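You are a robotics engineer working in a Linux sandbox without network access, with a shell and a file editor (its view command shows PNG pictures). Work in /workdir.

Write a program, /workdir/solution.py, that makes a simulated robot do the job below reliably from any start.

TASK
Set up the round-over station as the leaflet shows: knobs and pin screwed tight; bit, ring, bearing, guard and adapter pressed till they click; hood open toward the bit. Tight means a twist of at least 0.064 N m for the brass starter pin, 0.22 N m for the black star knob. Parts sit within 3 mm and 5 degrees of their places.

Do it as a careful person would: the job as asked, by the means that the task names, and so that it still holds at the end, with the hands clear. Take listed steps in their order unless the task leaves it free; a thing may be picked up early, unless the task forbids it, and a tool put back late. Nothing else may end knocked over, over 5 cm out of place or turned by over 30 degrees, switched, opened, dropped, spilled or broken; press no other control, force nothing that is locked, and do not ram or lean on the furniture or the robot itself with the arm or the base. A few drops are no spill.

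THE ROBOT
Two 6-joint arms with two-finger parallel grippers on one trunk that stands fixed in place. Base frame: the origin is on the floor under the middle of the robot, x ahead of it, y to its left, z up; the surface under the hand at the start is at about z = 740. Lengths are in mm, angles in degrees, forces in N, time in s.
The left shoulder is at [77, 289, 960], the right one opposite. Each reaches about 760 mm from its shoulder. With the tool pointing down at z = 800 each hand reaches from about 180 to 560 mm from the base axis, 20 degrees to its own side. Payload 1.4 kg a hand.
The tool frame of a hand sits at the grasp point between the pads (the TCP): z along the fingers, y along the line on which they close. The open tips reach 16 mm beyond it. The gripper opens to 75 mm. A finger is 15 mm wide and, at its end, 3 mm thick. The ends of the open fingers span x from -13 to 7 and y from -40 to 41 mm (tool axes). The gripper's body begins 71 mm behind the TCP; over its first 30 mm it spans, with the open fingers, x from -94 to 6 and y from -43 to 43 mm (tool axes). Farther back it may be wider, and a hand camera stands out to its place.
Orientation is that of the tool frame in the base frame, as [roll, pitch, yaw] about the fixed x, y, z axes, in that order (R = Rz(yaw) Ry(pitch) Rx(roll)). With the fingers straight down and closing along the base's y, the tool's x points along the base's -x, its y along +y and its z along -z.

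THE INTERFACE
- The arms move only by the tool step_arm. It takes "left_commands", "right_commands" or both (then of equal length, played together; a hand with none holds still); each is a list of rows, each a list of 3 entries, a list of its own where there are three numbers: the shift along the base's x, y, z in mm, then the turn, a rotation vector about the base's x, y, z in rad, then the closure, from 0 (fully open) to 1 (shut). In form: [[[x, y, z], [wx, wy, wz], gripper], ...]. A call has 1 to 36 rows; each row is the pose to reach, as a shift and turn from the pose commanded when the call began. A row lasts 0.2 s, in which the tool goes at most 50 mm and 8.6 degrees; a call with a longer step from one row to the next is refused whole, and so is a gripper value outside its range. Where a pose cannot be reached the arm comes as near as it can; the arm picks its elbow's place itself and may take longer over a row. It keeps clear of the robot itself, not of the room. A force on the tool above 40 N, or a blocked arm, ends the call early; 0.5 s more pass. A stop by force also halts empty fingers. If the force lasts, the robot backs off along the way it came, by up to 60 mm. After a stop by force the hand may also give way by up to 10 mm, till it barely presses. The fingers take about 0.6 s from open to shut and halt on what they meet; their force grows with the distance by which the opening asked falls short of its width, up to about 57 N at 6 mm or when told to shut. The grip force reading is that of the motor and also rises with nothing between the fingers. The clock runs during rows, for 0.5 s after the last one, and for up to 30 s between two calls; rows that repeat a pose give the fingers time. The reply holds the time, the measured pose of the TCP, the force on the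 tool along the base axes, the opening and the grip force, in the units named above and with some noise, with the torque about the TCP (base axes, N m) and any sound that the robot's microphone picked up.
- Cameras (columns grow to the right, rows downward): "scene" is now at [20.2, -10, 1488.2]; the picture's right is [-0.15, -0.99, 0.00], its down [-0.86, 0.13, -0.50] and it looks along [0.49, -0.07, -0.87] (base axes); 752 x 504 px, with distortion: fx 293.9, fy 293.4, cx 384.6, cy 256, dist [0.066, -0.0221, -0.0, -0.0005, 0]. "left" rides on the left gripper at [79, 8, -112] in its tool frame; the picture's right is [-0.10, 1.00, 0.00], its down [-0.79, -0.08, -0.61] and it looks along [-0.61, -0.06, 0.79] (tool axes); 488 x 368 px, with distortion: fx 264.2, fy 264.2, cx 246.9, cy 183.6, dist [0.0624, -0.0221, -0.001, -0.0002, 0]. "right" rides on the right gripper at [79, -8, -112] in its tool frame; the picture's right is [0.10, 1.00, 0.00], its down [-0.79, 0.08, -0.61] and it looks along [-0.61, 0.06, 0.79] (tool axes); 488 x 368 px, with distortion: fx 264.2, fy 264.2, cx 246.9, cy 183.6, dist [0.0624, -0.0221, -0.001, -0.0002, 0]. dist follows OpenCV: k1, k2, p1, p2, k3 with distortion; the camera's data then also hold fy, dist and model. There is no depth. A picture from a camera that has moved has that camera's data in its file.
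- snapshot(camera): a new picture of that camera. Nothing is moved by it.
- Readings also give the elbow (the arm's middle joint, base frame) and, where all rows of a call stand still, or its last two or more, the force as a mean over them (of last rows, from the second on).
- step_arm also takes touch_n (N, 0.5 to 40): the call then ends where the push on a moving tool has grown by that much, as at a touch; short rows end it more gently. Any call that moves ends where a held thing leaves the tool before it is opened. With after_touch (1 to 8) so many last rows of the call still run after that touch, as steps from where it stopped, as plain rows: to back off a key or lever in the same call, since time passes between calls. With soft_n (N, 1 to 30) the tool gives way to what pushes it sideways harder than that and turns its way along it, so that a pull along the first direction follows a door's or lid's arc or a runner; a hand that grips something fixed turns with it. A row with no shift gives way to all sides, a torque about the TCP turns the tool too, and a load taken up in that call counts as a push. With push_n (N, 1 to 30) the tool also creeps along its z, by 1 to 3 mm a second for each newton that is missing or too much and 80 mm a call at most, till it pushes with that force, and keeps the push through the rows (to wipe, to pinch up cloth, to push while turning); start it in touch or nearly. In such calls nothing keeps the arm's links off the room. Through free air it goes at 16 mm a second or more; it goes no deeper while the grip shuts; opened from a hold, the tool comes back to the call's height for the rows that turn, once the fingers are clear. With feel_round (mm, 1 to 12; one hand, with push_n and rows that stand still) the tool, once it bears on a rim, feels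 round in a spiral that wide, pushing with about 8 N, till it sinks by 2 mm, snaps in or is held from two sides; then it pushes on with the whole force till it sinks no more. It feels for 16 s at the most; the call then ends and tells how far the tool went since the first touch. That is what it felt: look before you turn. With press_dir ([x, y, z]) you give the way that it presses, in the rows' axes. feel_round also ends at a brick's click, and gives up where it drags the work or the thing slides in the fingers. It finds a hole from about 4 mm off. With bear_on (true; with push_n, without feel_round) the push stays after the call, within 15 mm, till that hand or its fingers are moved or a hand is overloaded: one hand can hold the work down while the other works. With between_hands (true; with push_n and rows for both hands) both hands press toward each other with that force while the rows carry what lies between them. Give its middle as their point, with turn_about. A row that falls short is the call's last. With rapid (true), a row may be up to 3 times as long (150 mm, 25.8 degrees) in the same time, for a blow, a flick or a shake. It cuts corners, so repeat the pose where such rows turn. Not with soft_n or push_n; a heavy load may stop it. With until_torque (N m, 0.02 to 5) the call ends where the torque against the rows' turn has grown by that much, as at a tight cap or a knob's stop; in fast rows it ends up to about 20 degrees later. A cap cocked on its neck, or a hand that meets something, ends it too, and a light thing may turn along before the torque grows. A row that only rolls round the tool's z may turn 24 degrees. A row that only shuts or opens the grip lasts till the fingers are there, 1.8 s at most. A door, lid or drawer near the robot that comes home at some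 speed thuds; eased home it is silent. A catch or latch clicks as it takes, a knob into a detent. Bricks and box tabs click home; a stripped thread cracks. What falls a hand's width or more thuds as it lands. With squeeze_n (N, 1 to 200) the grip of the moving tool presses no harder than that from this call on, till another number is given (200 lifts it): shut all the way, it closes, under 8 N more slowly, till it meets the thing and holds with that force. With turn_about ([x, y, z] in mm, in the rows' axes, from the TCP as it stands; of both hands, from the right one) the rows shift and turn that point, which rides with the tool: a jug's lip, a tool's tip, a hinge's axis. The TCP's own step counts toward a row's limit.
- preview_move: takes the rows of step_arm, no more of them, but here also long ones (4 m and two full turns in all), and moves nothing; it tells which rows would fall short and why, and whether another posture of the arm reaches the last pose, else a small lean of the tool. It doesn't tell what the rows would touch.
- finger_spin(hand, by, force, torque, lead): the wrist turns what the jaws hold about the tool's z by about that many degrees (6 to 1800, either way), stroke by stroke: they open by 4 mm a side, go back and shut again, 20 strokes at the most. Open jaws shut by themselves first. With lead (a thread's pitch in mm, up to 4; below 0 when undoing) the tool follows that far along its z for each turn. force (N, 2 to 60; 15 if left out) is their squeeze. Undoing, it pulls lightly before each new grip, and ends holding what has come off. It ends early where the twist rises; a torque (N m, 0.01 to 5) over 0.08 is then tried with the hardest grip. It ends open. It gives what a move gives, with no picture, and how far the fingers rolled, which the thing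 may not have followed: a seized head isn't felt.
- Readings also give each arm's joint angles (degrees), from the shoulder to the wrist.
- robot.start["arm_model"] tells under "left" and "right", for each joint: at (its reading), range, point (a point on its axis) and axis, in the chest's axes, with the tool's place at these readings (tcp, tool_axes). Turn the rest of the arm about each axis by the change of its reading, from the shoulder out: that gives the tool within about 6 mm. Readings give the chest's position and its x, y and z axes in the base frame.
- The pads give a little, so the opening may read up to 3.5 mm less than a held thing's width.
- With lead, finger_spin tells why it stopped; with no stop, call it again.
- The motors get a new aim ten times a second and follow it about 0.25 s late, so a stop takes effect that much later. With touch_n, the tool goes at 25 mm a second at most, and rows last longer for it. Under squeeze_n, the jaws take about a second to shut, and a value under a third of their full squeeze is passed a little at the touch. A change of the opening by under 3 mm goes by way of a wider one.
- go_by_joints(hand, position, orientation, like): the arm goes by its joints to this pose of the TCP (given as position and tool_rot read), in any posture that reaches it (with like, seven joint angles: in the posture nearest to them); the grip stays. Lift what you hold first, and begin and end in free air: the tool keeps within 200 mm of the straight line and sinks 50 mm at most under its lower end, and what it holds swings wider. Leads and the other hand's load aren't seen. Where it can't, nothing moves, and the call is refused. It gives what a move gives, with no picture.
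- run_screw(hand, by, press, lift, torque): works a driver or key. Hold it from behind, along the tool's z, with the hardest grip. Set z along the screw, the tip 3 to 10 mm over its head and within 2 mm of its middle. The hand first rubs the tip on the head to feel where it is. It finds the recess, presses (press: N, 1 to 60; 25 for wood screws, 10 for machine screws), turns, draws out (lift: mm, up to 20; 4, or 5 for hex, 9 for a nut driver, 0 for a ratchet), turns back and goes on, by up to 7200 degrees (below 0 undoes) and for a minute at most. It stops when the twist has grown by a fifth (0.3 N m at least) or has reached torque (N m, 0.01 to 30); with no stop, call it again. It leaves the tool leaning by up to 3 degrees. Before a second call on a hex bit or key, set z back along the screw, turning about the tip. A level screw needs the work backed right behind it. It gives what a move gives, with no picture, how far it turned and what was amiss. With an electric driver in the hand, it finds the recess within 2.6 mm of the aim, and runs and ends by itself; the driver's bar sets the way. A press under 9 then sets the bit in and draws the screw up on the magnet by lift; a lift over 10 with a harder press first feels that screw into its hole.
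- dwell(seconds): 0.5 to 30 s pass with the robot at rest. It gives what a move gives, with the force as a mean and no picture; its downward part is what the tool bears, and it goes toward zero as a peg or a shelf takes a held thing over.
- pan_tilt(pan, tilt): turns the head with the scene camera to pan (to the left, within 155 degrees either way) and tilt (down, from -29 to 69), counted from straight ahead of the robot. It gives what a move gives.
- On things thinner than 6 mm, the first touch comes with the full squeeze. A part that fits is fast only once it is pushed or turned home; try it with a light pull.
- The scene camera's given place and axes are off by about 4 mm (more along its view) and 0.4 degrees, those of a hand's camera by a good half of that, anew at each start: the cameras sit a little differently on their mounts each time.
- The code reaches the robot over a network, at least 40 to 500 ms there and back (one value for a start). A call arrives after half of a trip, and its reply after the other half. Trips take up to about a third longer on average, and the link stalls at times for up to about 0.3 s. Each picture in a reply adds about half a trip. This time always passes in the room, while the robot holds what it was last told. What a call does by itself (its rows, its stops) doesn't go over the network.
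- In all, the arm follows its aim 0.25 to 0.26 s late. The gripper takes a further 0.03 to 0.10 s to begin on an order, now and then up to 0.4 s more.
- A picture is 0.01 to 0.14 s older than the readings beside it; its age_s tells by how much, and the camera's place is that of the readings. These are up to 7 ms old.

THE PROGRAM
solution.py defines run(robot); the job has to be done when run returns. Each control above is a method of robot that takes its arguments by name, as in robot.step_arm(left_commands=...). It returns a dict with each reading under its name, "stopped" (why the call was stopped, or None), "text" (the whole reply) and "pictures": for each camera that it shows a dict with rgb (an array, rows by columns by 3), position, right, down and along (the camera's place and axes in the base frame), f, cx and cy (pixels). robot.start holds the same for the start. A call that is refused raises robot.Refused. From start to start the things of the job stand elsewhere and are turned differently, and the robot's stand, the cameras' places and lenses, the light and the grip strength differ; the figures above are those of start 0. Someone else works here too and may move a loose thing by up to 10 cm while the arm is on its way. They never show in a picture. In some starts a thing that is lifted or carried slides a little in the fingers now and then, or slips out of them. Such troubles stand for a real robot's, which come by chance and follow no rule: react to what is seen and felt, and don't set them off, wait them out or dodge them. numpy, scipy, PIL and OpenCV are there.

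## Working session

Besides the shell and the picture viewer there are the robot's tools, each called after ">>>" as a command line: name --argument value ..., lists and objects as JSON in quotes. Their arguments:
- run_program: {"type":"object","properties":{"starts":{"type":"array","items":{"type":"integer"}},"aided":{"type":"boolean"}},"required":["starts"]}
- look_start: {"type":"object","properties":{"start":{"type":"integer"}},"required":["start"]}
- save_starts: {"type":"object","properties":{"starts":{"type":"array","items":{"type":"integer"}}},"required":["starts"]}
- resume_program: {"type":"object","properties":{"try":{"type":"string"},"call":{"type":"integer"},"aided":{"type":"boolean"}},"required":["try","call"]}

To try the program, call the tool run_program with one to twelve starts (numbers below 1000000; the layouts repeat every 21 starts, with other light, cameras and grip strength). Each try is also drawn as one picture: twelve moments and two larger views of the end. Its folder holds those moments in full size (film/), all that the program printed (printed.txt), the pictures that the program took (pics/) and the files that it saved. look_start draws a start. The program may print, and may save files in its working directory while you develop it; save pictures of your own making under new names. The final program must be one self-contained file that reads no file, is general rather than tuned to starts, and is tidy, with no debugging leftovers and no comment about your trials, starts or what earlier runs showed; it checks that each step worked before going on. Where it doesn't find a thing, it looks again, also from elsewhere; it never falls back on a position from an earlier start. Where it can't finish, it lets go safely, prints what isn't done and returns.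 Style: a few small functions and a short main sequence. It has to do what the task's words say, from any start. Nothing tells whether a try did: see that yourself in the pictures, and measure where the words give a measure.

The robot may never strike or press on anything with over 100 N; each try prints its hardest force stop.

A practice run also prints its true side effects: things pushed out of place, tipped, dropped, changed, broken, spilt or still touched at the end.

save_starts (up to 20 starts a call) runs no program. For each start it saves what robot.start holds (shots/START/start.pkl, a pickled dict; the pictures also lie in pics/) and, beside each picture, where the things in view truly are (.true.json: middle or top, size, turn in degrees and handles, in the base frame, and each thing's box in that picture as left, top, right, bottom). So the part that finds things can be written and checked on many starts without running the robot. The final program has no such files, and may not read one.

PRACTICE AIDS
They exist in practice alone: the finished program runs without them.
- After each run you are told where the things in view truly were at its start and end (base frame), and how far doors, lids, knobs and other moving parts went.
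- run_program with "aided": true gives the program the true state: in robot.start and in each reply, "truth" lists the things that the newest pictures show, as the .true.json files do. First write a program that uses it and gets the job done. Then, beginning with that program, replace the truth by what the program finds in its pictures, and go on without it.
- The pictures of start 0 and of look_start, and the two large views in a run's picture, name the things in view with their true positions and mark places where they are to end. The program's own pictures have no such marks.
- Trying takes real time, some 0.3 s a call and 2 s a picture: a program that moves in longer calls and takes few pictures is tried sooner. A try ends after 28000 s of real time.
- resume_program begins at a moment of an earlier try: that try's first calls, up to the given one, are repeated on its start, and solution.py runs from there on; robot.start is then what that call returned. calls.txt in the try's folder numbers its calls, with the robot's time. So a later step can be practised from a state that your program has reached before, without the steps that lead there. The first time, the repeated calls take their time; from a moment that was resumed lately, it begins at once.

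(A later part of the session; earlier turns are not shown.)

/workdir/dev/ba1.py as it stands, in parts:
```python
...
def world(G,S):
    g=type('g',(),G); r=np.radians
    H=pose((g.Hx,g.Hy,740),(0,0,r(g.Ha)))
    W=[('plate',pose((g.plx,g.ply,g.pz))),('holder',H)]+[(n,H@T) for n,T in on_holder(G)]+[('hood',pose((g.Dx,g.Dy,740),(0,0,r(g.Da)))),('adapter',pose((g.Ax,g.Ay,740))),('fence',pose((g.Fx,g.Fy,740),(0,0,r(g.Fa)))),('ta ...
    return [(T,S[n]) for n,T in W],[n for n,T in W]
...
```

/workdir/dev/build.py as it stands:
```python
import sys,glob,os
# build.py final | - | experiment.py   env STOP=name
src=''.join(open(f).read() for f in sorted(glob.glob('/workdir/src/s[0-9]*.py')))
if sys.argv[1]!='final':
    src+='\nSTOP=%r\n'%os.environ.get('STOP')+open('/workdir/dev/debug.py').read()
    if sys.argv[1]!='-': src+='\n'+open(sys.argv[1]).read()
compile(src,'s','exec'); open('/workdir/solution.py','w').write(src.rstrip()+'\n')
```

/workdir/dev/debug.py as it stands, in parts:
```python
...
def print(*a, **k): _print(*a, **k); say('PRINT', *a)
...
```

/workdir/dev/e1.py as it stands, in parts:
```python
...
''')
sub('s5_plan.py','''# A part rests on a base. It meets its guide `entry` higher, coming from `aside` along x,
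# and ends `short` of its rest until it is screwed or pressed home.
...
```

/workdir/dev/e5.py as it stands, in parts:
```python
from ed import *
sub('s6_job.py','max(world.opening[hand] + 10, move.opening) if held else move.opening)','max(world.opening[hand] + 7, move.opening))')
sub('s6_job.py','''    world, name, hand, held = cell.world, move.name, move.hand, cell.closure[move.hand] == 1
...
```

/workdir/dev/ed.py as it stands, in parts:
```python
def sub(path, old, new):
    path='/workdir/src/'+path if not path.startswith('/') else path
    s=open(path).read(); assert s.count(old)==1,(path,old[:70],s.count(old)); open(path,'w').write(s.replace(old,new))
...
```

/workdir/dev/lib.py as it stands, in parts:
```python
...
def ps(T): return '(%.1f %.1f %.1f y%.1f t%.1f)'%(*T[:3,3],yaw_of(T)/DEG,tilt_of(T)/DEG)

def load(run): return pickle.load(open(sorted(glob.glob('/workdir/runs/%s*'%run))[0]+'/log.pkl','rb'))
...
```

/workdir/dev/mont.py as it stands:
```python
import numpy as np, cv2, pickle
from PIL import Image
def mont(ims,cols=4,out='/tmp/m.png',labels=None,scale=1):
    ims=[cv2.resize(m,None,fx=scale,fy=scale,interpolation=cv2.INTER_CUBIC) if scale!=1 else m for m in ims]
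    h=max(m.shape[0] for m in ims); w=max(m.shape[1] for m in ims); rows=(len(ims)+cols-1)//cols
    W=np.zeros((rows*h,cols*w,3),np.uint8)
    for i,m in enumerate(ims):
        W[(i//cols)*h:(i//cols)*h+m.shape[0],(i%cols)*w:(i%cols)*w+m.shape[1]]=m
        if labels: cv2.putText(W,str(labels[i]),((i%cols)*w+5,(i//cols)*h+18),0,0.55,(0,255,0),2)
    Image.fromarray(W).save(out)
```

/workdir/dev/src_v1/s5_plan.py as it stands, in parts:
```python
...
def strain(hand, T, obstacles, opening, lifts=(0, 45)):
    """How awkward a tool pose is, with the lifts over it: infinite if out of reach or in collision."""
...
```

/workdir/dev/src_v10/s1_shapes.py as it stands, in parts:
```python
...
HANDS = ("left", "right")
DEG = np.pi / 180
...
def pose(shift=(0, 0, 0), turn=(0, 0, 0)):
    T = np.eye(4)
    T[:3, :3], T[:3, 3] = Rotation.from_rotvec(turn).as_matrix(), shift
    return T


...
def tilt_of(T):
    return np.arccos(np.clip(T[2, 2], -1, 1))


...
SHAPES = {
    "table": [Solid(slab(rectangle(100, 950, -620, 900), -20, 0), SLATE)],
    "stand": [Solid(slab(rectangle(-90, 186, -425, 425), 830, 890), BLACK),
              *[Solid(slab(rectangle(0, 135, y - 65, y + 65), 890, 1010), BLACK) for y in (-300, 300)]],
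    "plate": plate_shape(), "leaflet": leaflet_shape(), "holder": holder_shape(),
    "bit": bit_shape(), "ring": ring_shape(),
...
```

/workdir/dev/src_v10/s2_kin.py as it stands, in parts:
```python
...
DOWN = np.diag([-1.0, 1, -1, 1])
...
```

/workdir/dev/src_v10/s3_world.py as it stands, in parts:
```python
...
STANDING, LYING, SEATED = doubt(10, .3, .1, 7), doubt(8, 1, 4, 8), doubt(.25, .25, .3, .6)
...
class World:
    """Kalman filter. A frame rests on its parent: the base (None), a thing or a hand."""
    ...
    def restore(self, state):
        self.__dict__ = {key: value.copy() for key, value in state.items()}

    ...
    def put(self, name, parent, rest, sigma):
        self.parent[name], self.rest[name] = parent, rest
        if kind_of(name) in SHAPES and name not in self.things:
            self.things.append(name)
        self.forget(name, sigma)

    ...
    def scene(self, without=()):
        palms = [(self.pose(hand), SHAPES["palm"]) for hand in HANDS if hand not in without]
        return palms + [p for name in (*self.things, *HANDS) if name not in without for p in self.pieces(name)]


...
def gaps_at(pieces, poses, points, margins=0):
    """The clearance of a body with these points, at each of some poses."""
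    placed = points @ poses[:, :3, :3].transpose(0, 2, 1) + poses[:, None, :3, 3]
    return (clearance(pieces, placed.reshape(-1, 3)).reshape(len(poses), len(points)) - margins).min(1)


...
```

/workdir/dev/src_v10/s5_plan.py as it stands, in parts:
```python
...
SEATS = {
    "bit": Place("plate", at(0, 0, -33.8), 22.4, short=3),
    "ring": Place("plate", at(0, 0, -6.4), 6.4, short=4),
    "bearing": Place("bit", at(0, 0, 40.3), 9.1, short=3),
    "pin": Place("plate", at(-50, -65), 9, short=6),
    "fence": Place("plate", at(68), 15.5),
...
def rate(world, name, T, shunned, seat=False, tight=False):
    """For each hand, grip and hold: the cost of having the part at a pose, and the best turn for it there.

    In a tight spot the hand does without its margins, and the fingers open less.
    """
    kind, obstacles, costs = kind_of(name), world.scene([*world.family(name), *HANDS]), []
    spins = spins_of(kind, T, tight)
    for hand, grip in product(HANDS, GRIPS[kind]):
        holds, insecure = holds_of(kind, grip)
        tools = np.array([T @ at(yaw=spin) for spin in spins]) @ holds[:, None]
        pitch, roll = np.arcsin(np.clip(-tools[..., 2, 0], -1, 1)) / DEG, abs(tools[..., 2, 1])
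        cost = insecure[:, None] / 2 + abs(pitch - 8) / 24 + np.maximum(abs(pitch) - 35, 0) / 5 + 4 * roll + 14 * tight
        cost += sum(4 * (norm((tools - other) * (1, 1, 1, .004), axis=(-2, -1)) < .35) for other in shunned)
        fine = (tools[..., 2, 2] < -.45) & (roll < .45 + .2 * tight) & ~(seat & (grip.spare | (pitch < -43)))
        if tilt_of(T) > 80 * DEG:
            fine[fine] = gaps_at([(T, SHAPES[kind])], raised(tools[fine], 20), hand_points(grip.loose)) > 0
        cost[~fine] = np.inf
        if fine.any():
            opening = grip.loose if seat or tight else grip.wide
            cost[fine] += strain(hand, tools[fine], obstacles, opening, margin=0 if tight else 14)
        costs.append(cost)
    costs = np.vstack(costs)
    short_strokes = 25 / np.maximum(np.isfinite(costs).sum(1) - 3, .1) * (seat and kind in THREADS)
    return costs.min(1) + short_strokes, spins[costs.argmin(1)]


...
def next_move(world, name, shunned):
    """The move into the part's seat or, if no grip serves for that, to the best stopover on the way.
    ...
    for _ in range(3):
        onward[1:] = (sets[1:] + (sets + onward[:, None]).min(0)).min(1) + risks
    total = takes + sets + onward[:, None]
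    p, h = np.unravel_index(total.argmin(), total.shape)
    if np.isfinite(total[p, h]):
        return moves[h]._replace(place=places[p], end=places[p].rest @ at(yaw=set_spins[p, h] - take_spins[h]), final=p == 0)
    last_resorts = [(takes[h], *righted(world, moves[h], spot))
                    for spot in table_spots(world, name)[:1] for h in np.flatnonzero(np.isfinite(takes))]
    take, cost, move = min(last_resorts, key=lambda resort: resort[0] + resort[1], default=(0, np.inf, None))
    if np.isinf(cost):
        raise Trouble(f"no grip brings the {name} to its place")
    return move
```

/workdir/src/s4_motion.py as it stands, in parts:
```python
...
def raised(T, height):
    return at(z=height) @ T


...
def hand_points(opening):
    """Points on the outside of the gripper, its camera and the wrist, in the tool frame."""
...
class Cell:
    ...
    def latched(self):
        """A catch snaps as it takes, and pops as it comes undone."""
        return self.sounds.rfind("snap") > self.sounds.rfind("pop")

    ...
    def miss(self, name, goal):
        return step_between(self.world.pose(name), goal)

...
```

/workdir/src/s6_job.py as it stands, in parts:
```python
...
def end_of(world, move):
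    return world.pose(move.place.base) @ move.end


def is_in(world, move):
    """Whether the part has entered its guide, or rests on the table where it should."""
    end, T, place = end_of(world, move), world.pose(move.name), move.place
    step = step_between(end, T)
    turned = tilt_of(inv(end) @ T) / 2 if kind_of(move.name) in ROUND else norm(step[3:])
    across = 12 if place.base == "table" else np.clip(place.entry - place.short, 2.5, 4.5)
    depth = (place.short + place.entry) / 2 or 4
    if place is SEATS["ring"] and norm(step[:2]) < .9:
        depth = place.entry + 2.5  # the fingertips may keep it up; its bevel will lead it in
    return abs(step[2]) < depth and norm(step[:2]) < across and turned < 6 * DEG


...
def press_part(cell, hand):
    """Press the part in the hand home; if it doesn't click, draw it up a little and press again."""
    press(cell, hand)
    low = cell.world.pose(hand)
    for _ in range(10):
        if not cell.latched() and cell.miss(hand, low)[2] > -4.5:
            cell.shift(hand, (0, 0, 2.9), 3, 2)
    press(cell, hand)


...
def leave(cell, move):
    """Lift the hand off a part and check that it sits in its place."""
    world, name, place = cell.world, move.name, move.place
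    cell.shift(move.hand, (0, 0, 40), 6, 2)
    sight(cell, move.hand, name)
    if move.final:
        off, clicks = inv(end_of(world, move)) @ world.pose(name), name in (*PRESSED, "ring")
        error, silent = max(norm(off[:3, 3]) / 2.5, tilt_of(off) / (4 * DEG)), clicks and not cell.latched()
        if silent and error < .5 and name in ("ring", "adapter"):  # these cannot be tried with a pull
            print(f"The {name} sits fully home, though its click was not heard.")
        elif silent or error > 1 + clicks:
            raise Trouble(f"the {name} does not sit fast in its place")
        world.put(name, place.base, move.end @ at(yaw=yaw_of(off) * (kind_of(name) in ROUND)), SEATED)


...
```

```bash
cd /workdir/dev; cat > e2.py <<'EOF'
from ed import *
sub('s6_job.py', '''        if silent and error < .5 and name in ("ring", "adapter"):  # these cannot be tried with a pull
            print(f"The {name} sits fully home, though its click was not heard.")
''', '''        if silent and error < {"ring": 1.6, "adapter": .6}.get(name, 0):  # these two cannot be drawn up again
            print(f"The {name} is in its seat and was pressed hard, but no click was heard.")
''')
sub('s6_job.py', '''    low = cell.world.pose(hand)
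    for _ in range(10):
        if not cell.latched() and cell.miss(hand, low)[2] > -4.5:
''', '''    low, pops = cell.world.pose(hand), cell.sounds.count("pop")
    for _ in range(12):
        if not cell.latched() and cell.sounds.count("pop") == pops and cell.miss(hand, low)[2] > -6:
''')
sub('s6_job.py', "depth = (place.short + place.entry) / 2 or 4", "depth = (place.short + place.entry) / 2 or 7")
sub('s5_plan.py', '''        if tilt_of(T) > 80 * DEG:
            fine[fine] = gaps_at([(T, SHAPES[kind])], raised(tools[fine], 20), hand_points(grip.loose)) > 0
        cost[~fine] = np.inf
        if fine.any():
            opening = grip.loose if seat or tight else grip.wide
            cost[fine] += strain(hand, tools[fine], obstacles, opening, margin=0 if tight else 14)
        costs.append(cost)
''', '''        if tilt_of(T) > 80 * DEG:
            fine[fine] = gaps_at([(T, SHAPES[kind])], raised(tools[fine], 20), hand_points(grip.loose)) > 0
        cost[~fine], opening = np.inf, grip.loose if seat or tight else grip.wide
        if fine.any():
            cost[fine] += strain(hand, tools[fine], obstacles, opening, margin=0 if tight else 14)
        for lift in () if world.parent[name] else (16, 32):  # a loose part may lie under an overhang
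            fine = np.isfinite(cost)
            cost[fine] += 30 * (gaps_at(obstacles, raised(tools[fine], lift), hand_points(opening)) < 0)
        costs.append(cost)
''')
EOF
python3 e2.py; cat > k.py <<'EOF'
from lib import *
L=load('037_start509')
for n in (25,36,168):
    w=World(); w.restore(L[n-1]['world']); t=time.time(); m=next_move(w,'bit',[]); print(n,m.hand,ps(w.pose('bit')@m.hold@DOWN),m.opening,m.place.base,ps(end_of(w,m)),time.time()-t)
w=World(); w.restore(L[3]['world'])
for name in ('fence','adapter'):
    if name=='adapter': w.put('fence','plate',SEATS['fence'].rest,SEATED); w.put('hood','fence',SEATS['hood'].rest,SEATED)
    t=time.time(); m=next_move(w,name,[]); print(name,m.hand,ps(w.pose(name)@m.hold@DOWN),m.opening,m.place.base,ps(end_of(w,m)),time.time()-t)
EOF
python3 k.py; SRC=/workdir/dev/src_v10 python3 k.py
```

```text
25 left (396.1 243.6 779.6 y5.7 t43.8) 48 table (274.2 176.3 745.9 y17.1 t68.9) 3.80645489692688
36 left (397.3 240.1 776.8 y-56.0 t33.6) 48 table (274.2 176.3 745.9 y-7.2 t68.9) 3.3987314701080322
168 right (266.1 -164.1 773.7 y59.4 t23.7) 29 table (274.2 -23.7 745.9 y-63.2 t68.9) 3.5137007236480713
fence right (412.3 -406.1 785.7 y-1.4 t15.0) 34 plate (503.4 -36.7 779.8 y-0.1 t0.0) 0.7822980880737305
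adapter right (574.5 -225.7 785.3 y60.0 t20.0) 50 hood (491.5 -36.6 814.8 y-24.1 t0.0) 1.347867488861084
25 left (398.0 243.8 781.2 y5.7 t28.8) 48 table (265.8 223.7 745.9 y-162.9 t68.9) 2.5975916385650635
36 left (397.3 240.1 776.8 y-56.0 t33.6) 48 table (274.2 176.3 745.9 y-7.2 t68.9) 2.4040515422821045
168 right (266.1 -164.1 773.7 y59.4 t23.7) 29 table (274.2 -23.7 745.9 y-63.2 t68.9) 2.4304327964782715
fence right (412.3 -406.1 785.7 y-1.4 t15.0) 34 plate (503.4 -36.7 779.8 y-0.1 t0.0) 0.5373473167419434
adapter right (574.5 -225.7 785.3 y60.0 t20.0) 50 hood (491.5 -36.6 814.8 y-24.1 t0.0) 0.7085044384002686
```

```bash
cd /workdir/dev; cat > k.py <<'EOF'
from lib import *
L=load('037_start509')
w=World(); w.restore(L[24]['world']); print(ps(w.pose('left knob')),ps(w.pose('ring')))
for tight in (False,True):
    c,s=rate(w,'bit',w.pose('bit'),[],False,tight); print(np.sort(c[np.isfinite(c)]))
m=next_move(w,'bit',[]); T=w.pose('bit')@m.hold
print([gaps_at(w.scene(['bit',*HANDS]),raised(T,l)[None],hand_points(m.opening))[0].round(1) for l in range(0,50,4)])
EOF
python3 k.py
```

```text
(394.4 256.3 758.1 y-8.9 t0.0) (457.7 266.0 765.9 y8.7 t0.1)
[36.5 62.9 63.  63.9 64.  64.3]
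[48.  48.7 49.5 50.3 50.9 52.2 52.3 53.8 77.1 77.5 85.2]
[np.float64(1.7), np.float64(1.7), np.float64(1.3), np.float64(0.8), np.float64(0.7), np.float64(-2.1), np.float64(-2.1), np.float64(-2.1), np.float64(-1.7), np.float64(-1.4), np.float64(-2.3), np.float64(-2.3), np.float64(-1.1)]
```

```bash
cd /workdir/dev; cat > e2.py <<'EOF'
from ed import *
sub('s5_plan.py', '''        for lift in () if world.parent[name] else (16, 32):  # a loose part may lie under an overhang
            fine = np.isfinite(cost)
            cost[fine] += 30 * (gaps_at(obstacles, raised(tools[fine], lift), hand_points(opening)) < 0)
''', '''        if not world.parent[name]:  # a loose part may lie under an overhang, or close beside something
            fine, stages = np.isfinite(cost), ((32, opening), (16, opening), (0, grip.width))
            gaps = [gaps_at(obstacles, raised(tools[fine], lift), hand_points(width)) for lift, width in stages]
            cost[fine] += 90 * (np.min(gaps, 0) < -.5)
''')
EOF
python3 e2.py; python3 k.py; python3 build.py final; python3 - <<'EOF'
import ast,re,collections
src=open('/workdir/solution.py').read(); t=ast.parse(src)
names=collections.Counter(re.findall(r'[A-Za-z_]\w*',src))
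defs=[n.name for n in ast.walk(t) if isinstance(n,(ast.FunctionDef,ast.ClassDef))]
defs+=[x.id for n in t.body if isinstance(n,ast.Assign) for tg in n.targets for x in ast.walk(tg) if isinstance(x,ast.Name)]
defs+=[(a.asname or a.name) for n in t.body if isinstance(n,(ast.Import,ast.ImportFrom)) for a in n.names]
print('unused',[d for d in defs if names[d]<2])
for f in ast.walk(t):
    if isinstance(f,ast.FunctionDef):
        st={x.id for x in ast.walk(f) if isinstance(x,ast.Name) and isinstance(x.ctx,ast.Store)}|{a.arg for a in f.args.args}
        ld={x.id for x in ast.walk(f) if isinstance(x,ast.Name) and isinstance(x.ctx,ast.Load)}
        if st-ld-{'_','self'}: print(f.name,st-ld-{'_'})
print(len(src.split('\n')),max(map(len,src.split('\n'))),[i+1 for i,l in enumerate(src.split('\n')) if len(l)>125])
print([l.strip() for l in src.split('\n') if '#' in l and '# ---' not in l])
print(re.findall(r'truth|open\(|pickle|start \d',src))
EOF
```

```text
(394.4 256.3 758.1 y-8.9 t0.0) (457.7 266.0 765.9 y8.7 t0.1)
[92.9 93.  93.9 94.  94.3 96.5]
[107.1 107.5 108.  108.5 109.1 109.5 109.9 110.9 112.3 113.8 115.2]
[np.float64(2.1), np.float64(1.7), np.float64(-0.3), np.float64(-2.0), np.float64(-2.0), np.float64(-2.0), np.float64(-1.5), np.float64(-0.7), np.float64(-0.8), np.float64(-1.1), np.float64(-1.1), np.float64(-1.1), np.float64(-0.9)]
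unused ['run']
next_move {'take'}
1864 125 []
['least = .3 if name == "pin" else .12  # the bit passes for a faint pin', 'margin = 36 if held else 16  # a part may sag in the fingers', '# A part rests on a base. It meets its guide `entry` higher, coming from `aside` along x with a `lean` about y,', '# and ends `short` of its rest until it is screwed or pressed home.', 'PRESSED = ("bit", "bearing", "adapter", "guard")  # in the grip; the ring is pressed with the fingertips', 'THREADS = {"pin": (.16, 1.0), "knob": (.4, 1.5)}  # the twist to reach (N m), and degrees a row for the last stroke', 'if not world.parent[name]:  # a loose part may lie under an overhang, or close beside something', 'if not shares[name] >= (.58 if name == "fence" else SEEN):  # its long edges also match one another', 'depth = place.entry + 2.5  # the fingertips may keep it up; its bevel will lead it in', 'if silent and error < {"ring": 1.6, "adapter": .6}.get(name, 0):  # these two cannot be drawn up again', '# It looks the same from both sides, but clicks only one way up.']
[]
```

```bash
cd /workdir/dev; cat > e2.py <<'EOF'
from ed import *
sub('s5_plan.py', "cost[fine] += 90 * (np.min(gaps, 0) < -.5)", "cost[fine] -= 12 * np.clip(gaps, -4, 0).sum(0)")
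sub('s5_plan.py', "    take, cost, move = min(last_resorts", "    _, cost, move = min(last_resorts")
EOF
python3 e2.py; python3 k.py; python3 build.py final; rm -rf src_v11; cp -r ../src src_v11; df -h /workdir | tail -1
```

```text
(394.4 256.3 758.1 y-8.9 t0.0) (457.7 266.0 765.9 y8.7 t0.1)
[66.1 71.3 74.9 82.4 83.9 85.7]
[ 43.7  44.6  46.8  47.1  47.9  50.7  50.7  54.5  57.   60.2 101.6]
[np.float64(-0.1), np.float64(1.6), np.float64(1.6), np.float64(1.6), np.float64(1.6), np.float64(1.6), np.float64(0.9), np.float64(0.2), np.float64(-0.4), np.float64(-1.4), np.float64(-2.0), np.float64(-2.0), np.float64(-2.0)]
/dev/vda        252G  5.5G   76G   7% /
```

>>> run_program --starts '[600,601,602,603,604,605,606,607,608,609,610,611]'

```text
start 600: the program ran to its end; ended at 1923 s after 747 calls; force stops 0; side effects: none; picture: runs/038_start600/film.png
truly, at the start (base frame, mm): aluminium fence middle [488.0, -303.0, 769.0], turned -5.0 degrees; grey dust hood middle [459.0, -186.0, 767.0], turned -88.0 degrees; yellow featherboard middle [614.0, 339.0, 786.0], turned -93.0 degrees; yellow featherboard middle [609.0, 257.0, 786.0], turned -93.0 degrees; yellow round-over bit middle [425.0, 356.0, 769.0], turned -93.0 degrees; red insert ring middle [542.0, 342.0, 769.0], turned -93.0 degrees; guide bearing middle [420.0, 260.0, 767.0], turned -93.0 degrees; brass starter pin middle [422.0, 308.0, 769.0], turned -93.0 degrees; orange bit guard middle [539.0, 262.0, 777.0], turned -93.0 degrees; blue hose adapter middle [531.0, -182.0, 762.0], turned -85.0 degrees; black star knob middle [478.0, 345.0, 786.0], turned -93.0 degrees; black star knob middle [474.0, 265.0, 786.0], turned -93.0 degrees; brown slat middle [563.0, 457.0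, 760.0], turned 0.0 degrees; red slat middle [563.0, 490.0, 760.0], turned 0.0 degrees; cream slat middle [563.0, 523.0, 760.0], turned 0.0 degrees; brown slat middle [563.0, 556.0, 760.0], turned 0.0 degrees
truly, at the end (base frame, mm): aluminium fence middle [543.0, 20.0, 809.0], turned -90.0 degrees; grey dust hood middle [547.0, 20.0, 807.0], turned -90.0 degrees; yellow featherboard middle [505.0, 112.0, 830.0], turned -90.0 degrees; yellow featherboard middle [505.0, -72.0, 830.0], turned -90.0 degrees; yellow round-over bit middle [490.0, 20.0, 771.0], turned -113.0 degrees; red insert ring middle [490.0, 20.0, 776.0], turned -126.0 degrees; brass starter pin middle [440.0, -45.0, 791.0], turned -137.0 degrees; orange bit guard middle [487.0, 20.0, 829.0], turned -90.0 degrees; blue hose adapter middle [547.0, 20.0, 839.0], turned -75.0 degrees; black star knob middle [558.0, 120.0, 814.0], turned -131.0 degrees; black star knob middle [558.0, -80.0, 814.0], turned 133.0 degrees; brown slat middle [563.0, 457.0, 760.0], turned 0.0 degrees; drilled bit holder middle [518.0, 303.0, 763.0], turned -93.0 degrees; red slat middle [563.0, 490.0, 760.0], turned 0.0 degrees; cream slat middle [563.0, 523.0, 760.0], turned 0.0 degrees; brown slat middle [563.0, 556.0, 760.0], turned 0.0 degrees
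Trouble: the bearing does not sit fast in its place.
The station is set up.

start 601: the program ran to its end; ended at 1635 s after 621 calls; force stops 0; side effects: none; picture: runs/038_start601/film.png
truly, at the start (base frame, mm): aluminium fence middle [407.0, -376.0, 769.0], turned 0.0 degrees; grey dust hood middle [356.0, -246.0, 767.0], turned -117.0 degrees; yellow featherboard middle [573.0, 320.0, 786.0], turned -81.0 degrees; yellow featherboard middle [586.0, 239.0, 786.0], turned -81.0 degrees; yellow round-over bit middle [384.0, 297.0, 769.0], turned -81.0 degrees; red insert ring middle [502.0, 308.0, 769.0], turned -81.0 degrees; guide bearing middle [400.0, 202.0, 767.0], turned -81.0 degrees; brass starter pin middle [392.0, 250.0, 769.0], turned -81.0 degrees; orange bit guard middle [516.0, 229.0, 777.0], turned -81.0 degrees; black star knob middle [439.0, 298.0, 786.0], turned -81.0 degrees; black star knob middle [452.0, 219.0, 786.0], turned -81.0 degrees; red slat middle [513.0, 440.0, 760.0], turned 0.0 degrees; cream slat middle [513.0, 473.0, 760.0], turned 0.0 degrees; brown slat middle [513.0, 407.0, 760.0], turned 0.0 degrees; brown slat middle [513.0, 506.0, 760.0], turned 0.0 degrees; slotted slat holder middle [513.0, 489.0, 747.0], turned -90.0 degrees
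truly, at the end (base frame, mm): aluminium fence middle [493.0, -31.0, 809.0], turned -90.0 degrees; grey dust hood middle [497.0, -30.0, 807.0], turned -90.0 degrees; yellow featherboard middle [455.0, 61.0, 830.0], turned -90.0 degrees; yellow featherboard middle [455.0, -123.0, 830.0], turned -91.0 degrees; yellow round-over bit middle [440.0, -30.0, 771.0], turned -114.0 degrees; red insert ring middle [440.0, -30.0, 776.0], turned -115.0 degrees; guide bearing middle [440.0, -30.0, 791.0], turned -139.0 degrees; brass starter pin middle [390.0, -95.0, 791.0], turned -114.0 degrees; orange bit guard middle [437.0, -31.0, 829.0], turned -90.0 degrees; blue hose adapter middle [497.0, -31.0, 839.0], turned -88.0 degrees; black star knob middle [508.0, 70.0, 814.0], turned -119.0 degrees; black star knob middle [508.0, -130.0, 814.0], turned -132.0 degrees; red slat middle [513.0, 440.0, 760.0], turned 0.0 degrees; cream slat middle [513.0, 473.0, 760.0], turned 0.0 degrees; brown slat middle [513.0, 407.0, 760.0], turned 0.0 degrees; brown slat middle [513.0, 506.0, 760.0], turned 0.0 degrees
The station is set up.

start 602: the program ran to its end; ended at 1759 s after 714 calls; force stops 0; side effects: none; picture: runs/038_start602/film.png
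truly, at the start (base frame, mm): aluminium fence middle [491.0, -344.0, 769.0], turned -2.0 degrees; grey dust hood middle [392.0, -221.0, 767.0], turned -122.0 degrees; yellow featherboard middle [628.0, 291.0, 786.0], turned -90.0 degrees; yellow featherboard middle [628.0, 209.0, 786.0], turned -90.0 degrees; yellow round-over bit middle [438.0, 298.0, 769.0], turned -90.0 degrees; red insert ring middle [556.0, 290.0, 769.0], turned -90.0 degrees; guide bearing middle [438.0, 202.0, 767.0], turned -90.0 degrees; brass starter pin middle [438.0, 250.0, 769.0], turned -90.0 degrees; orange bit guard middle [558.0, 210.0, 777.0], turned -90.0 degrees; blue hose adapter middle [502.0, -243.0, 762.0], turned -80.0 degrees; black star knob middle [492.0, 290.0, 786.0], turned -90.0 degrees; black star knob middle [492.0, 210.0, 786.0], turned -90.0 degrees; red slat middle [513.0, 440.0, 760.0], turned 0.0 degrees; brown slat middle [513.0, 407.0, 760.0], turned 0.0 degrees; cream slat middle [513.0, 473.0, 760.0], turned 0.0 degrees; brown slat middle [513.0, 506.0, 760.0], turned 0.0 degrees
truly, at the end (base frame, mm): aluminium fence middle [493.0, -30.0, 809.0], turned -90.0 degrees; grey dust hood middle [497.0, -30.0, 807.0], turned -90.0 degrees; yellow featherboard middle [455.0, 62.0, 830.0], turned -91.0 degrees; yellow featherboard middle [455.0, -122.0, 830.0], turned -90.0 degrees; yellow round-over bit middle [440.0, -30.0, 771.0], turned -113.0 degrees; red insert ring middle [440.0, -30.0, 776.0], turned -126.0 degrees; guide bearing middle [440.0, -30.0, 791.0], turned -92.0 degrees; brass starter pin middle [390.0, -95.0, 791.0], turned -102.0 degrees; orange bit guard middle [437.0, -30.0, 829.0], turned -90.0 degrees; blue hose adapter middle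 [497.0, -30.0, 839.0], turned -68.0 degrees; black star knob middle [508.0, 70.0, 814.0], turned -120.0 degrees; black star knob middle [508.0, -130.0, 814.0], turned -145.0 degrees; red slat middle [513.0, 440.0, 760.0], turned 0.0 degrees; brown slat middle [513.0, 407.0, 760.0], turned 0.0 degrees; cream slat middle [513.0, 473.0, 760.0], turned 0.0 degrees; brown slat middle [513.0, 506.0, 760.0], turned 0.0 degrees
The station is set up.

start 603: the program ran to its end; ended at 1709 s after 720 calls; force stops 0; side effects: none; picture: runs/038_start603/film.png
truly, at the start (base frame, mm): aluminium fence middle [526.0, -481.0, 769.0], turned 1.0 degrees; grey dust hood middle [312.0, -231.0, 767.0], turned -93.0 degrees; yellow featherboard middle [596.0, 186.0, 786.0], turned -85.0 degrees; yellow featherboard middle [603.0, 104.0, 786.0], turned -85.0 degrees; yellow round-over bit middle [407.0, 177.0, 769.0], turned -85.0 degrees; red insert ring middle [525.0, 179.0, 769.0], turned -85.0 degrees; guide bearing middle [415.0, 81.0, 767.0], turned -85.0 degrees; brass starter pin middle [411.0, 129.0, 769.0], turned -85.0 degrees; orange bit guard middle [533.0, 99.0, 777.0], turned -85.0 degrees; blue hose adapter middle [562.0, -346.0, 762.0], turned -58.0 degrees; black star knob middle [461.0, 174.0, 786.0], turned -85.0 degrees; black star knob middle [468.0, 94.0, 786.0], turned -85.0 degrees; brown slat middle [513.0, 406.0, 760.0], turned 0.0 degrees; cream slat middle [513.0, 373.0, 760.0], turned 0.0 degrees; red slat middle [513.0, 439.0, 760.0], turned 0.0 degrees; red slat middle [513.0, 340.0, 760.0], turned 0.0 degrees
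truly, at the end (base frame, mm): aluminium fence middle [492.0, -130.0, 809.0], turned -90.0 degrees; grey dust hood middle [496.0, -130.0, 807.0], turned -90.0 degrees; yellow featherboard middle [454.0, -38.0, 830.0], turned -90.0 degrees; yellow featherboard middle [454.0, -222.0, 830.0], turned -91.0 degrees; yellow round-over bit middle [440.0, -130.0, 771.0], turned -113.0 degrees; red insert ring middle [440.0, -130.0, 776.0], turned -3.0 degrees; guide bearing middle [440.0, -130.0, 791.0], turned -91.0 degrees; brass starter pin middle [390.0, -195.0, 791.0], turned -114.0 degrees; orange bit guard middle [436.0, -130.0, 829.0], turned -90.0 degrees; blue hose adapter middle [496.0, -130.0, 839.0], turned -36.0 degrees; black star knob middle [508.0, -30.0, 814.0], turned -133.0 degrees; black star knob middle [508.0, -230.0, 814.0], turned -155.0 degrees; red slat middle [513.0, 439.0, 760.0], turned 0.0 degrees; cream slat middle [513.0, 472.0, 760.0], turned 0.0 degrees; brown slat middle [513.0, 406.0, 760.0], turned 0.0 degrees; cream slat middle [513.0, 373.0, 760.0], turned 0.0 degrees
Trouble: the fingers met something beside the ring.
Trouble: the fingers met something beside the ring.
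Trouble: the fingers met something beside the ring.
Trouble: the guard is not where it should be.
The station is set up.

start 604: the program ran to its end; ended at 2012 s after 850 calls; force stops 2, the hardest at 46 N; side effects: none; picture: runs/038_start604/film.png
truly, at the start (base frame, mm): aluminium fence middle [524.0, -419.0, 769.0], turned 7.0 degrees; grey dust hood middle [339.0, -236.0, 767.0], turned -55.0 degrees; yellow featherboard middle [546.0, 201.0, 786.0], turned -112.0 degrees; yellow featherboard middle [516.0, 125.0, 786.0], turned -112.0 degrees; yellow round-over bit middle [373.0, 278.0, 769.0], turned -112.0 degrees; red insert ring middle [480.0, 227.0, 769.0], turned -112.0 degrees; guide bearing middle [337.0, 189.0, 767.0], turned -112.0 degrees; brass starter pin middle [355.0, 234.0, 769.0], turned -112.0 degrees; orange bit guard middle [451.0, 152.0, 777.0], turned -112.0 degrees; blue hose adapter middle [639.0, -262.0, 762.0], turned -99.0 degrees; black star knob middle [420.0, 251.0, 786.0], turned -112.0 degrees; black star knob middle [390.0, 176.0, 786.0], turned -112.0 degrees; cream slat middle [563.0, 423.0, 760.0], turned 0.0 degrees; red slat middle [563.0, 390.0, 760.0], turned 0.0 degrees; brown slat middle [563.0, 456.0, 760.0], turned 0.0 degrees; brown slat middle [563.0, 357.0, 760.0], turned 0.0 degrees
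truly, at the end (base frame, mm): aluminium fence middle [542.0, -80.0, 809.0], turned -90.0 degrees; grey dust hood middle [546.0, -79.0, 807.0], turned -90.0 degrees; yellow featherboard middle [504.0, 12.0, 830.0], turned -91.0 degrees; yellow featherboard middle [504.0, -172.0, 830.0], turned -90.0 degrees; yellow round-over bit middle [490.0, -80.0, 771.0], turned -138.0 degrees; red insert ring middle [490.0, -80.0, 776.0], turned -115.0 degrees; guide bearing middle [490.0, -80.0, 791.0], turned -175.0 degrees; brass starter pin middle [440.0, -145.0, 791.0], turned -140.0 degrees; orange bit guard middle [486.0, -80.0, 829.0], turned -90.0 degrees; blue hose adapter middle [546.0, -79.0, 839.0], turned -84.0 degrees; black star knob middle [558.0, 20.0, 814.0], turned -147.0 degrees; black star knob middle [558.0, -180.0, 814.0], turned 179.0 degrees; cream slat middle [563.0, 423.0, 760.0], turned 0.0 degrees; brown slat middle [563.0, 456.0, 760.0], turned 0.0 degrees; red slat middle [563.0, 390.0, 760.0], turned 0.0 degrees; red slat middle [563.0, 489.0, 760.0], turned 0.0 degrees
Trouble: the bit is not where it should be.
Trouble: the fence slipped out of the fingers.
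Trouble: the left knob does not get tight.
The station is set up.

start 605: the program ran to its end; ended at 1800 s after 743 calls; force stops 0; side effects: none; picture: runs/038_start605/film.png
truly, at the start (base frame, mm): aluminium fence middle [594.0, -415.0, 769.0], turned -3.0 degrees; grey dust hood middle [374.0, -218.0, 767.0], turned -115.0 degrees; yellow featherboard middle [587.0, 242.0, 786.0], turned -76.0 degrees; yellow featherboard middle [607.0, 163.0, 786.0], turned -76.0 degrees; yellow round-over bit middle [402.0, 202.0, 769.0], turned -76.0 degrees; red insert ring middle [518.0, 223.0, 769.0], turned -76.0 degrees; guide bearing middle [425.0, 109.0, 767.0], turned -76.0 degrees; brass starter pin middle [414.0, 155.0, 769.0], turned -76.0 degrees; orange bit guard middle [539.0, 146.0, 777.0], turned -76.0 degrees; blue hose adapter middle [521.0, -305.0, 762.0], turned -93.0 degrees; black star knob middle [456.0, 208.0, 786.0], turned -76.0 degrees; black star knob middle [476.0, 130.0, 786.0], turned -76.0 degrees; cream slat middle [563.0, 423.0, 760.0], turned 0.0 degrees; red slat middle [563.0, 390.0, 760.0], turned 0.0 degrees; brown slat middle [563.0, 456.0, 760.0], turned 0.0 degrees; brown slat middle [563.0, 357.0, 760.0], turned 0.0 degrees
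truly, at the end (base frame, mm): aluminium fence middle [542.0, -80.0, 809.0], turned -90.0 degrees; grey dust hood middle [547.0, -79.0, 807.0], turned -90.0 degrees; yellow featherboard middle [505.0, 12.0, 830.0], turned -90.0 degrees; yellow featherboard middle [505.0, -172.0, 830.0], turned -90.0 degrees; yellow round-over bit middle [490.0, -80.0, 771.0], turned -102.0 degrees; red insert ring middle [490.0, -80.0, 776.0], turned -116.0 degrees; guide bearing middle [490.0, -80.0, 791.0], turned -89.0 degrees; brass starter pin middle [440.0, -145.0, 791.0], turned -102.0 degrees; orange bit guard middle [486.0, -80.0, 829.0], turned -90.0 degrees; blue hose adapter middle [547.0, -80.0, 839.0], turned -82.0 degrees; black star knob middle [558.0, 20.0, 814.0], turned -108.0 degrees; black star knob middle [558.0, -180.0, 814.0], turned -121.0 degrees; cream slat middle [563.0, 423.0, 760.0], turned 0.0 degrees; brown slat middle [563.0, 456.0, 760.0], turned 0.0 degrees; red slat middle [563.0, 390.0, 760.0], turned 0.0 degrees; red slat middle [563.0, 489.0, 760.0], turned 0.0 degrees
The station is set up.

start 606: the program ran to its end; ended at 1629 s after 657 calls; force stops 0; side effects: none; picture: runs/038_start606/film.png
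truly, at the start (base frame, mm): aluminium fence middle [459.0, -357.0, 769.0], turned -9.0 degrees; grey dust hood middle [321.0, -216.0, 767.0], turned -61.0 degrees; yellow featherboard middle [597.0, 259.0, 786.0], turned -91.0 degrees; yellow featherboard middle [594.0, 177.0, 786.0], turned -91.0 degrees; yellow round-over bit middle [407.0, 271.0, 769.0], turned -91.0 degrees; red insert ring middle [525.0, 260.0, 769.0], turned -91.0 degrees; guide bearing middle [405.0, 175.0, 767.0], turned -91.0 degrees; brass starter pin middle [406.0, 223.0, 769.0], turned -91.0 degrees; orange bit guard middle [525.0, 180.0, 777.0], turned -91.0 degrees; blue hose adapter middle [544.0, -226.0, 762.0], turned -85.0 degrees; black star knob middle [461.0, 261.0, 786.0], turned -91.0 degrees; black star knob middle [459.0, 181.0, 786.0], turned -91.0 degrees; red slat middle [513.0, 440.0, 760.0], turned 0.0 degrees; brown slat middle [513.0, 407.0, 760.0], turned 0.0 degrees; cream slat middle [513.0, 473.0, 760.0], turned 0.0 degrees; brown slat middle [513.0, 506.0, 760.0], turned 0.0 degrees
truly, at the end (base frame, mm): aluminium fence middle [493.0, -30.0, 809.0], turned -90.0 degrees; grey dust hood middle [497.0, -30.0, 807.0], turned -90.0 degrees; yellow featherboard middle [455.0, 63.0, 830.0], turned -90.0 degrees; yellow featherboard middle [454.0, -122.0, 830.0], turned -90.0 degrees; yellow round-over bit middle [440.0, -30.0, 771.0], turned -113.0 degrees; red insert ring middle [440.0, -30.0, 776.0], turned -127.0 degrees; guide bearing middle [440.0, -30.0, 791.0], turned -127.0 degrees; brass starter pin middle [390.0, -95.0, 791.0], turned -126.0 degrees; orange bit guard middle [437.0, -30.0, 829.0], turned -90.0 degrees; blue hose adapter middle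 [497.0, -30.0, 839.0], turned -65.0 degrees; black star knob middle [508.0, 70.0, 814.0], turned -120.0 degrees; black star knob middle [508.0, -130.0, 814.0], turned -156.0 degrees; red slat middle [513.0, 440.0, 760.0], turned 0.0 degrees; cream slat middle [513.0, 473.0, 760.0], turned 0.0 degrees; brown slat middle [513.0, 407.0, 760.0], turned 0.0 degrees; brown slat middle [513.0, 506.0, 760.0], turned 0.0 degrees
The station is set up.

start 607: the program ran to its end; ended at 1668 s after 662 calls; force stops 0; side effects: none; picture: runs/038_start607/film.png
truly, at the start (base frame, mm): aluminium fence middle [497.0, -361.0, 769.0], turned -7.0 degrees; grey dust hood middle [314.0, -195.0, 767.0], turned -54.0 degrees; yellow featherboard middle [526.0, 247.0, 786.0], turned -92.0 degrees; yellow featherboard middle [522.0, 166.0, 786.0], turned -92.0 degrees; yellow round-over bit middle [336.0, 262.0, 769.0], turned -92.0 degrees; red insert ring middle [454.0, 249.0, 769.0], turned -92.0 degrees; guide bearing middle [332.0, 166.0, 767.0], turned -92.0 degrees; brass starter pin middle [334.0, 214.0, 769.0], turned -92.0 degrees; orange bit guard middle [452.0, 169.0, 777.0], turned -92.0 degrees; blue hose adapter middle [473.0, -251.0, 762.0], turned -107.0 degrees; black star knob middle [390.0, 252.0, 786.0], turned -92.0 degrees; black star knob middle [387.0, 172.0, 786.0], turned -92.0 degrees; drilled bit holder middle [430.0, 210.0, 763.0], turned -92.0 degrees; leaflet middle [706.0, -65.0, 873.0], turned -90.0 degrees
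truly, at the end (base frame, mm): aluminium fence middle [493.0, -30.0, 809.0], turned -90.0 degrees; grey dust hood middle [497.0, -30.0, 807.0], turned -90.0 degrees; yellow featherboard middle [455.0, 62.0, 830.0], turned -90.0 degrees; yellow featherboard middle [455.0, -122.0, 830.0], turned -90.0 degrees; yellow round-over bit middle [440.0, -30.0, 771.0], turned 139.0 degrees; red insert ring middle [440.0, -30.0, 776.0], turned -125.0 degrees; guide bearing middle [440.0, -30.0, 791.0], turned -53.0 degrees; brass starter pin middle [390.0, -95.0, 791.0], turned -89.0 degrees; orange bit guard middle [437.0, -30.0, 829.0], turned -90.0 degrees; blue hose adapter middle [497.0, -30.0, 839.0], turned -83.0 degrees; black star knob middle [508.0, 70.0, 814.0], turned -118.0 degrees; black star knob middle [508.0, -130.0, 814.0], turned -155.0 degrees; red slat middle [513.0, 440.0, 760.0], turned 0.0 degrees; brown slat middle [513.0, 407.0, 760.0], turned 0.0 degrees; cream slat middle [513.0, 473.0, 760.0], turned 0.0 degrees; brown slat middle [513.0, 506.0, 760.0], turned 0.0 degrees
Trouble: the guard does not sit fast in its place.
The station is set up.

start 608: the program ran to its end; ended at 1823 s after 708 calls; force stops 3, the hardest at 40 N; side effects: none; picture: runs/038_start608/film.png
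truly, at the start (base frame, mm): aluminium fence middle [464.0, -463.0, 769.0], turned -7.0 degrees; grey dust hood middle [352.0, -313.0, 767.0], turned -100.0 degrees; yellow featherboard middle [679.0, 176.0, 786.0], turned -91.0 degrees; yellow featherboard middle [678.0, 94.0, 786.0], turned -91.0 degrees; yellow round-over bit middle [490.0, 186.0, 769.0], turned -91.0 degrees; red insert ring middle [607.0, 176.0, 769.0], turned -91.0 degrees; guide bearing middle [488.0, 90.0, 767.0], turned -91.0 degrees; brass starter pin middle [489.0, 138.0, 769.0], turned -91.0 degrees; orange bit guard middle [608.0, 96.0, 777.0], turned -91.0 degrees; blue hose adapter middle [592.0, -301.0, 762.0], turned -81.0 degrees; black star knob middle [543.0, 177.0, 786.0], turned -91.0 degrees; black star knob middle [542.0, 97.0, 786.0], turned -91.0 degrees; brown slat middle [513.0, 406.0, 760.0], turned 0.0 degrees; cream slat middle [513.0, 373.0, 760.0], turned 0.0 degrees; red slat middle [513.0, 439.0, 760.0], turned 0.0 degrees; red slat middle [513.0, 340.0, 760.0], turned 0.0 degrees
truly, at the end (base frame, mm): aluminium fence middle [493.0, -130.0, 809.0], turned -90.0 degrees; grey dust hood middle [497.0, -130.0, 807.0], turned -90.0 degrees; yellow featherboard middle [455.0, -38.0, 830.0], turned -90.0 degrees; yellow featherboard middle [455.0, -222.0, 830.0], turned -91.0 degrees; yellow round-over bit middle [440.0, -130.0, 771.0], turned -126.0 degrees; red insert ring middle [440.0, -130.0, 776.0], turned -126.0 degrees; guide bearing middle [440.0, -130.0, 791.0], turned -116.0 degrees; brass starter pin middle [390.0, -195.0, 791.0], turned -54.0 degrees; orange bit guard middle [437.0, -130.0, 829.0], turned -90.0 degrees; blue hose adapter middle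 [497.0, -130.0, 839.0], turned -73.0 degrees; black star knob middle [508.0, -30.0, 814.0], turned -120.0 degrees; black star knob middle [508.0, -230.0, 814.0], turned -142.0 degrees; red slat middle [513.0, 439.0, 760.0], turned 0.0 degrees; brown slat middle [513.0, 406.0, 760.0], turned 0.0 degrees; cream slat middle [513.0, 472.0, 760.0], turned 0.0 degrees; cream slat middle [513.0, 373.0, 760.0], turned 0.0 degrees
Trouble: the right hand is blocked.
Trouble: the adapter does not come free.
The station is set up.

start 609: the program ran to its end; ended at 1672 s after 673 calls; force stops 0; side effects: none; picture: runs/038_start609/film.png
truly, at the start (base frame, mm): aluminium fence middle [552.0, -369.0, 769.0], turned 4.0 degrees; grey dust hood middle [360.0, -235.0, 767.0], turned -78.0 degrees; yellow featherboard middle [523.0, 307.0, 786.0], turned -83.0 degrees; yellow featherboard middle [533.0, 225.0, 786.0], turned -83.0 degrees; yellow round-over bit middle [334.0, 290.0, 769.0], turned -83.0 degrees; red insert ring middle [452.0, 297.0, 769.0], turned -83.0 degrees; guide bearing middle [346.0, 195.0, 767.0], turned -83.0 degrees; brass starter pin middle [340.0, 242.0, 769.0], turned -83.0 degrees; orange bit guard middle [463.0, 218.0, 777.0], turned -83.0 degrees; blue hose adapter middle [605.0, -148.0, 762.0], turned -111.0 degrees; black star knob middle [388.0, 289.0, 786.0], turned -83.0 degrees; black star knob middle [398.0, 209.0, 786.0], turned -83.0 degrees; red slat middle [513.0, 440.0, 760.0], turned 0.0 degrees; cream slat middle [513.0, 473.0, 760.0], turned 0.0 degrees; brown slat middle [513.0, 407.0, 760.0], turned 0.0 degrees; brown slat middle [513.0, 506.0, 760.0], turned 0.0 degrees
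truly, at the end (base frame, mm): aluminium fence middle [493.0, -31.0, 809.0], turned -90.0 degrees; grey dust hood middle [497.0, -31.0, 807.0], turned -90.0 degrees; yellow featherboard middle [455.0, 61.0, 830.0], turned -89.0 degrees; yellow featherboard middle [455.0, -123.0, 830.0], turned -90.0 degrees; yellow round-over bit middle [440.0, -30.0, 771.0], turned -30.0 degrees; red insert ring middle [440.0, -30.0, 776.0], turned -115.0 degrees; guide bearing middle [440.0, -30.0, 791.0], turned -90.0 degrees; brass starter pin middle [390.0, -95.0, 791.0], turned 174.0 degrees; orange bit guard middle [437.0, -31.0, 829.0], turned -90.0 degrees; blue hose adapter middle [497.0, -31.0, 839.0], turned -100.0 degrees; black star knob middle [508.0, 70.0, 814.0], turned -119.0 degrees; black star knob middle [508.0, -130.0, 814.0], turned -150.0 degrees; red slat middle [513.0, 440.0, 760.0], turned 0.0 degrees; cream slat middle [513.0, 473.0, 760.0], turned 0.0 degrees; brown slat middle [513.0, 407.0, 760.0], turned 0.0 degrees; brown slat middle [513.0, 506.0, 760.0], turned 0.0 degrees
Trouble: the fence slipped out of the fingers.
The station is set up.

start 610: the program ran to its end; ended at 1696 s after 671 calls; force stops 0; side effects: none; picture: runs/038_start610/film.png
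truly, at the start (base frame, mm): aluminium fence middle [460.0, -452.0, 769.0], turned -6.0 degrees; grey dust hood middle [294.0, -234.0, 767.0], turned -96.0 degrees; yellow featherboard middle [515.0, 197.0, 786.0], turned -94.0 degrees; yellow featherboard middle [510.0, 116.0, 786.0], turned -94.0 degrees; yellow round-over bit middle [326.0, 217.0, 769.0], turned -94.0 degrees; red insert ring middle [444.0, 201.0, 769.0], turned -94.0 degrees; guide bearing middle [320.0, 121.0, 767.0], turned -94.0 degrees; brass starter pin middle [323.0, 169.0, 769.0], turned -94.0 degrees; orange bit guard middle [440.0, 121.0, 777.0], turned -94.0 degrees; black star knob middle [380.0, 205.0, 786.0], turned -94.0 degrees; black star knob middle [374.0, 125.0, 786.0], turned -94.0 degrees; brown slat middle [513.0, 406.0, 760.0], turned 0.0 degrees; cream slat middle [513.0, 373.0, 760.0], turned 0.0 degrees; red slat middle [513.0, 439.0, 760.0], turned 0.0 degrees; red slat middle [513.0, 340.0, 760.0], turned 0.0 degrees; slotted slat holder middle [513.0, 389.0, 747.0], turned -90.0 degrees
truly, at the end (base frame, mm): aluminium fence middle [492.0, -130.0, 809.0], turned -90.0 degrees; grey dust hood middle [496.0, -130.0, 807.0], turned -90.0 degrees; yellow featherboard middle [454.0, -38.0, 830.0], turned -91.0 degrees; yellow featherboard middle [454.0, -222.0, 830.0], turned -90.0 degrees; yellow round-over bit middle [440.0, -130.0, 771.0], turned -139.0 degrees; red insert ring middle [440.0, -130.0, 776.0], turned -125.0 degrees; guide bearing middle [440.0, -130.0, 791.0], turned 174.0 degrees; brass starter pin middle [390.0, -195.0, 791.0], turned -144.0 degrees; orange bit guard middle [436.0, -130.0, 829.0], turned -90.0 degrees; blue hose adapter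 middle [496.0, -130.0, 839.0], turned -93.0 degrees; black star knob middle [508.0, -30.0, 814.0], turned -155.0 degrees; black star knob middle [508.0, -230.0, 814.0], turned -168.0 degrees; red slat middle [513.0, 439.0, 760.0], turned 0.0 degrees; brown slat middle [513.0, 406.0, 760.0], turned 0.0 degrees; cream slat middle [513.0, 472.0, 760.0], turned 0.0 degrees; cream slat middle [513.0, 373.0, 760.0], turned 0.0 degrees
The station is set up.

start 611: the program ran to its end; ended at 1842 s after 766 calls; force stops 0; side effects: none; picture: runs/038_start611/film.png
truly, at the start (base frame, mm): aluminium fence middle [508.0, -427.0, 769.0], turned -2.0 degrees; grey dust hood middle [359.0, -217.0, 767.0], turned -70.0 degrees; yellow featherboard middle [598.0, 214.0, 786.0], turned -108.0 degrees; yellow featherboard middle [572.0, 136.0, 786.0], turned -108.0 degrees; yellow round-over bit middle [421.0, 280.0, 769.0], turned -108.0 degrees; red insert ring middle [530.0, 236.0, 769.0], turned -108.0 degrees; guide bearing middle [390.0, 189.0, 767.0], turned -108.0 degrees; brass starter pin middle [405.0, 235.0, 769.0], turned -108.0 degrees; orange bit guard middle [506.0, 159.0, 777.0], turned -108.0 degrees; blue hose adapter middle [546.0, -312.0, 762.0], turned -77.0 degrees; black star knob middle [469.0, 256.0, 786.0], turned -108.0 degrees; black star knob middle [444.0, 180.0, 786.0], turned -108.0 degrees; cream slat middle [563.0, 423.0, 760.0], turned 0.0 degrees; red slat middle [563.0, 390.0, 760.0], turned 0.0 degrees; brown slat middle [563.0, 456.0, 760.0], turned 0.0 degrees; brown slat middle [563.0, 357.0, 760.0], turned 0.0 degrees
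truly, at the end (base frame, mm): aluminium fence middle [543.0, -80.0, 809.0], turned -90.0 degrees; grey dust hood middle [547.0, -80.0, 807.0], turned -90.0 degrees; yellow featherboard middle [505.0, 12.0, 830.0], turned -90.0 degrees; yellow featherboard middle [505.0, -172.0, 830.0], turned -90.0 degrees; yellow round-over bit middle [490.0, -80.0, 771.0], turned -137.0 degrees; red insert ring middle [490.0, -80.0, 776.0], turned -114.0 degrees; guide bearing middle [490.0, -80.0, 791.0], turned -113.0 degrees; brass starter pin middle [440.0, -145.0, 791.0], turned -152.0 degrees; orange bit guard middle [487.0, -80.0, 829.0], turned -90.0 degrees; blue hose adapter middle [547.0, -80.0, 839.0], turned -53.0 degrees; black star knob middle [558.0, 20.0, 814.0], turned -152.0 degrees; black star knob middle [558.0, -180.0, 814.0], turned -169.0 degrees; cream slat middle [563.0, 423.0, 760.0], turned 0.0 degrees; brown slat middle [563.0, 456.0, 760.0], turned 0.0 degrees; red slat middle [563.0, 390.0, 760.0], turned 0.0 degrees; red slat middle [563.0, 489.0, 760.0], turned 0.0 degrees
The station is set up.
```

```bash
cd /workdir/runs; ls 038_start600 038_start600/film; ls 038_start600/pics | wc -l; ls 038_start600/pics | tail -5; sed -n '25,36p' 038_start600/calls.txt | cut -c1-330; cat ../dev/scr.py
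```

```text
038_start600:
calls.txt
film
film.png
pics
printed.txt
solution.py

038_start600/film:
00_0s.png
01_69s.png
02_109s.png
03_189s.png
04_295s.png
05_454s.png
06_635s.png
07_873s.png
08_1084s.png
09_1340s.png
10_1571s.png
11_1923s.png
222
802_left.png
806_right.json
806_right.png
809_left.json
809_left.png
25 70.1 s step_arm
26 71.6 s step_arm
27 73.4 s step_arm
28 75.0 s step_arm
29 76.7 s step_arm
30 78.3 s step_arm
31 79.8 s step_arm
32 81.4 s step_arm
33 82.8 s step_arm
34 84.4 s step_arm
35 85.8 s step_arm
36 87.1 s step_arm
import sys,glob,re
for f in sorted(glob.glob('/workdir/runs/%s*/trace.txt'%sys.argv[1])):
    L=open(f).read().split('\n'); o=[]
    for i,l in enumerate(L):
        if l.endswith('  screw'):
            mv=[x for x in L[:i] if 'MOVE' in x][-1]; j=i+1; sw=[]; stops=0; n=0
            while j<len(L) and 'let_go' not in L[j] and 'leave' not in L[j]:
                if 'swing' in L[j]: sw.append(L[j])
                if 'stopped' in L[j]: stops+=1; k=len(sw)
                if 'jaws' in L[j]: n+=1
                j+=1
            ys=[float(re.search(r' y(-?[\d.]+)',s).group(1)) for s in sw]; tz=[s.split()[-1][:-1] for s in sw]
            o.append('%s p%s n%d st%d end y%s tz%s'%(mv.split()[2][:1],re.findall(r't([\d]+)',mv)[-1],n,stops,' '.join('%d'%y for y in ys[k:][-7:]) if stops else '',' '.join(tz[k:][-7:]).replace('0.','.') if stops else ''))
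    print(f.split('/')[3][4:],*o,sep='\n   ')
```

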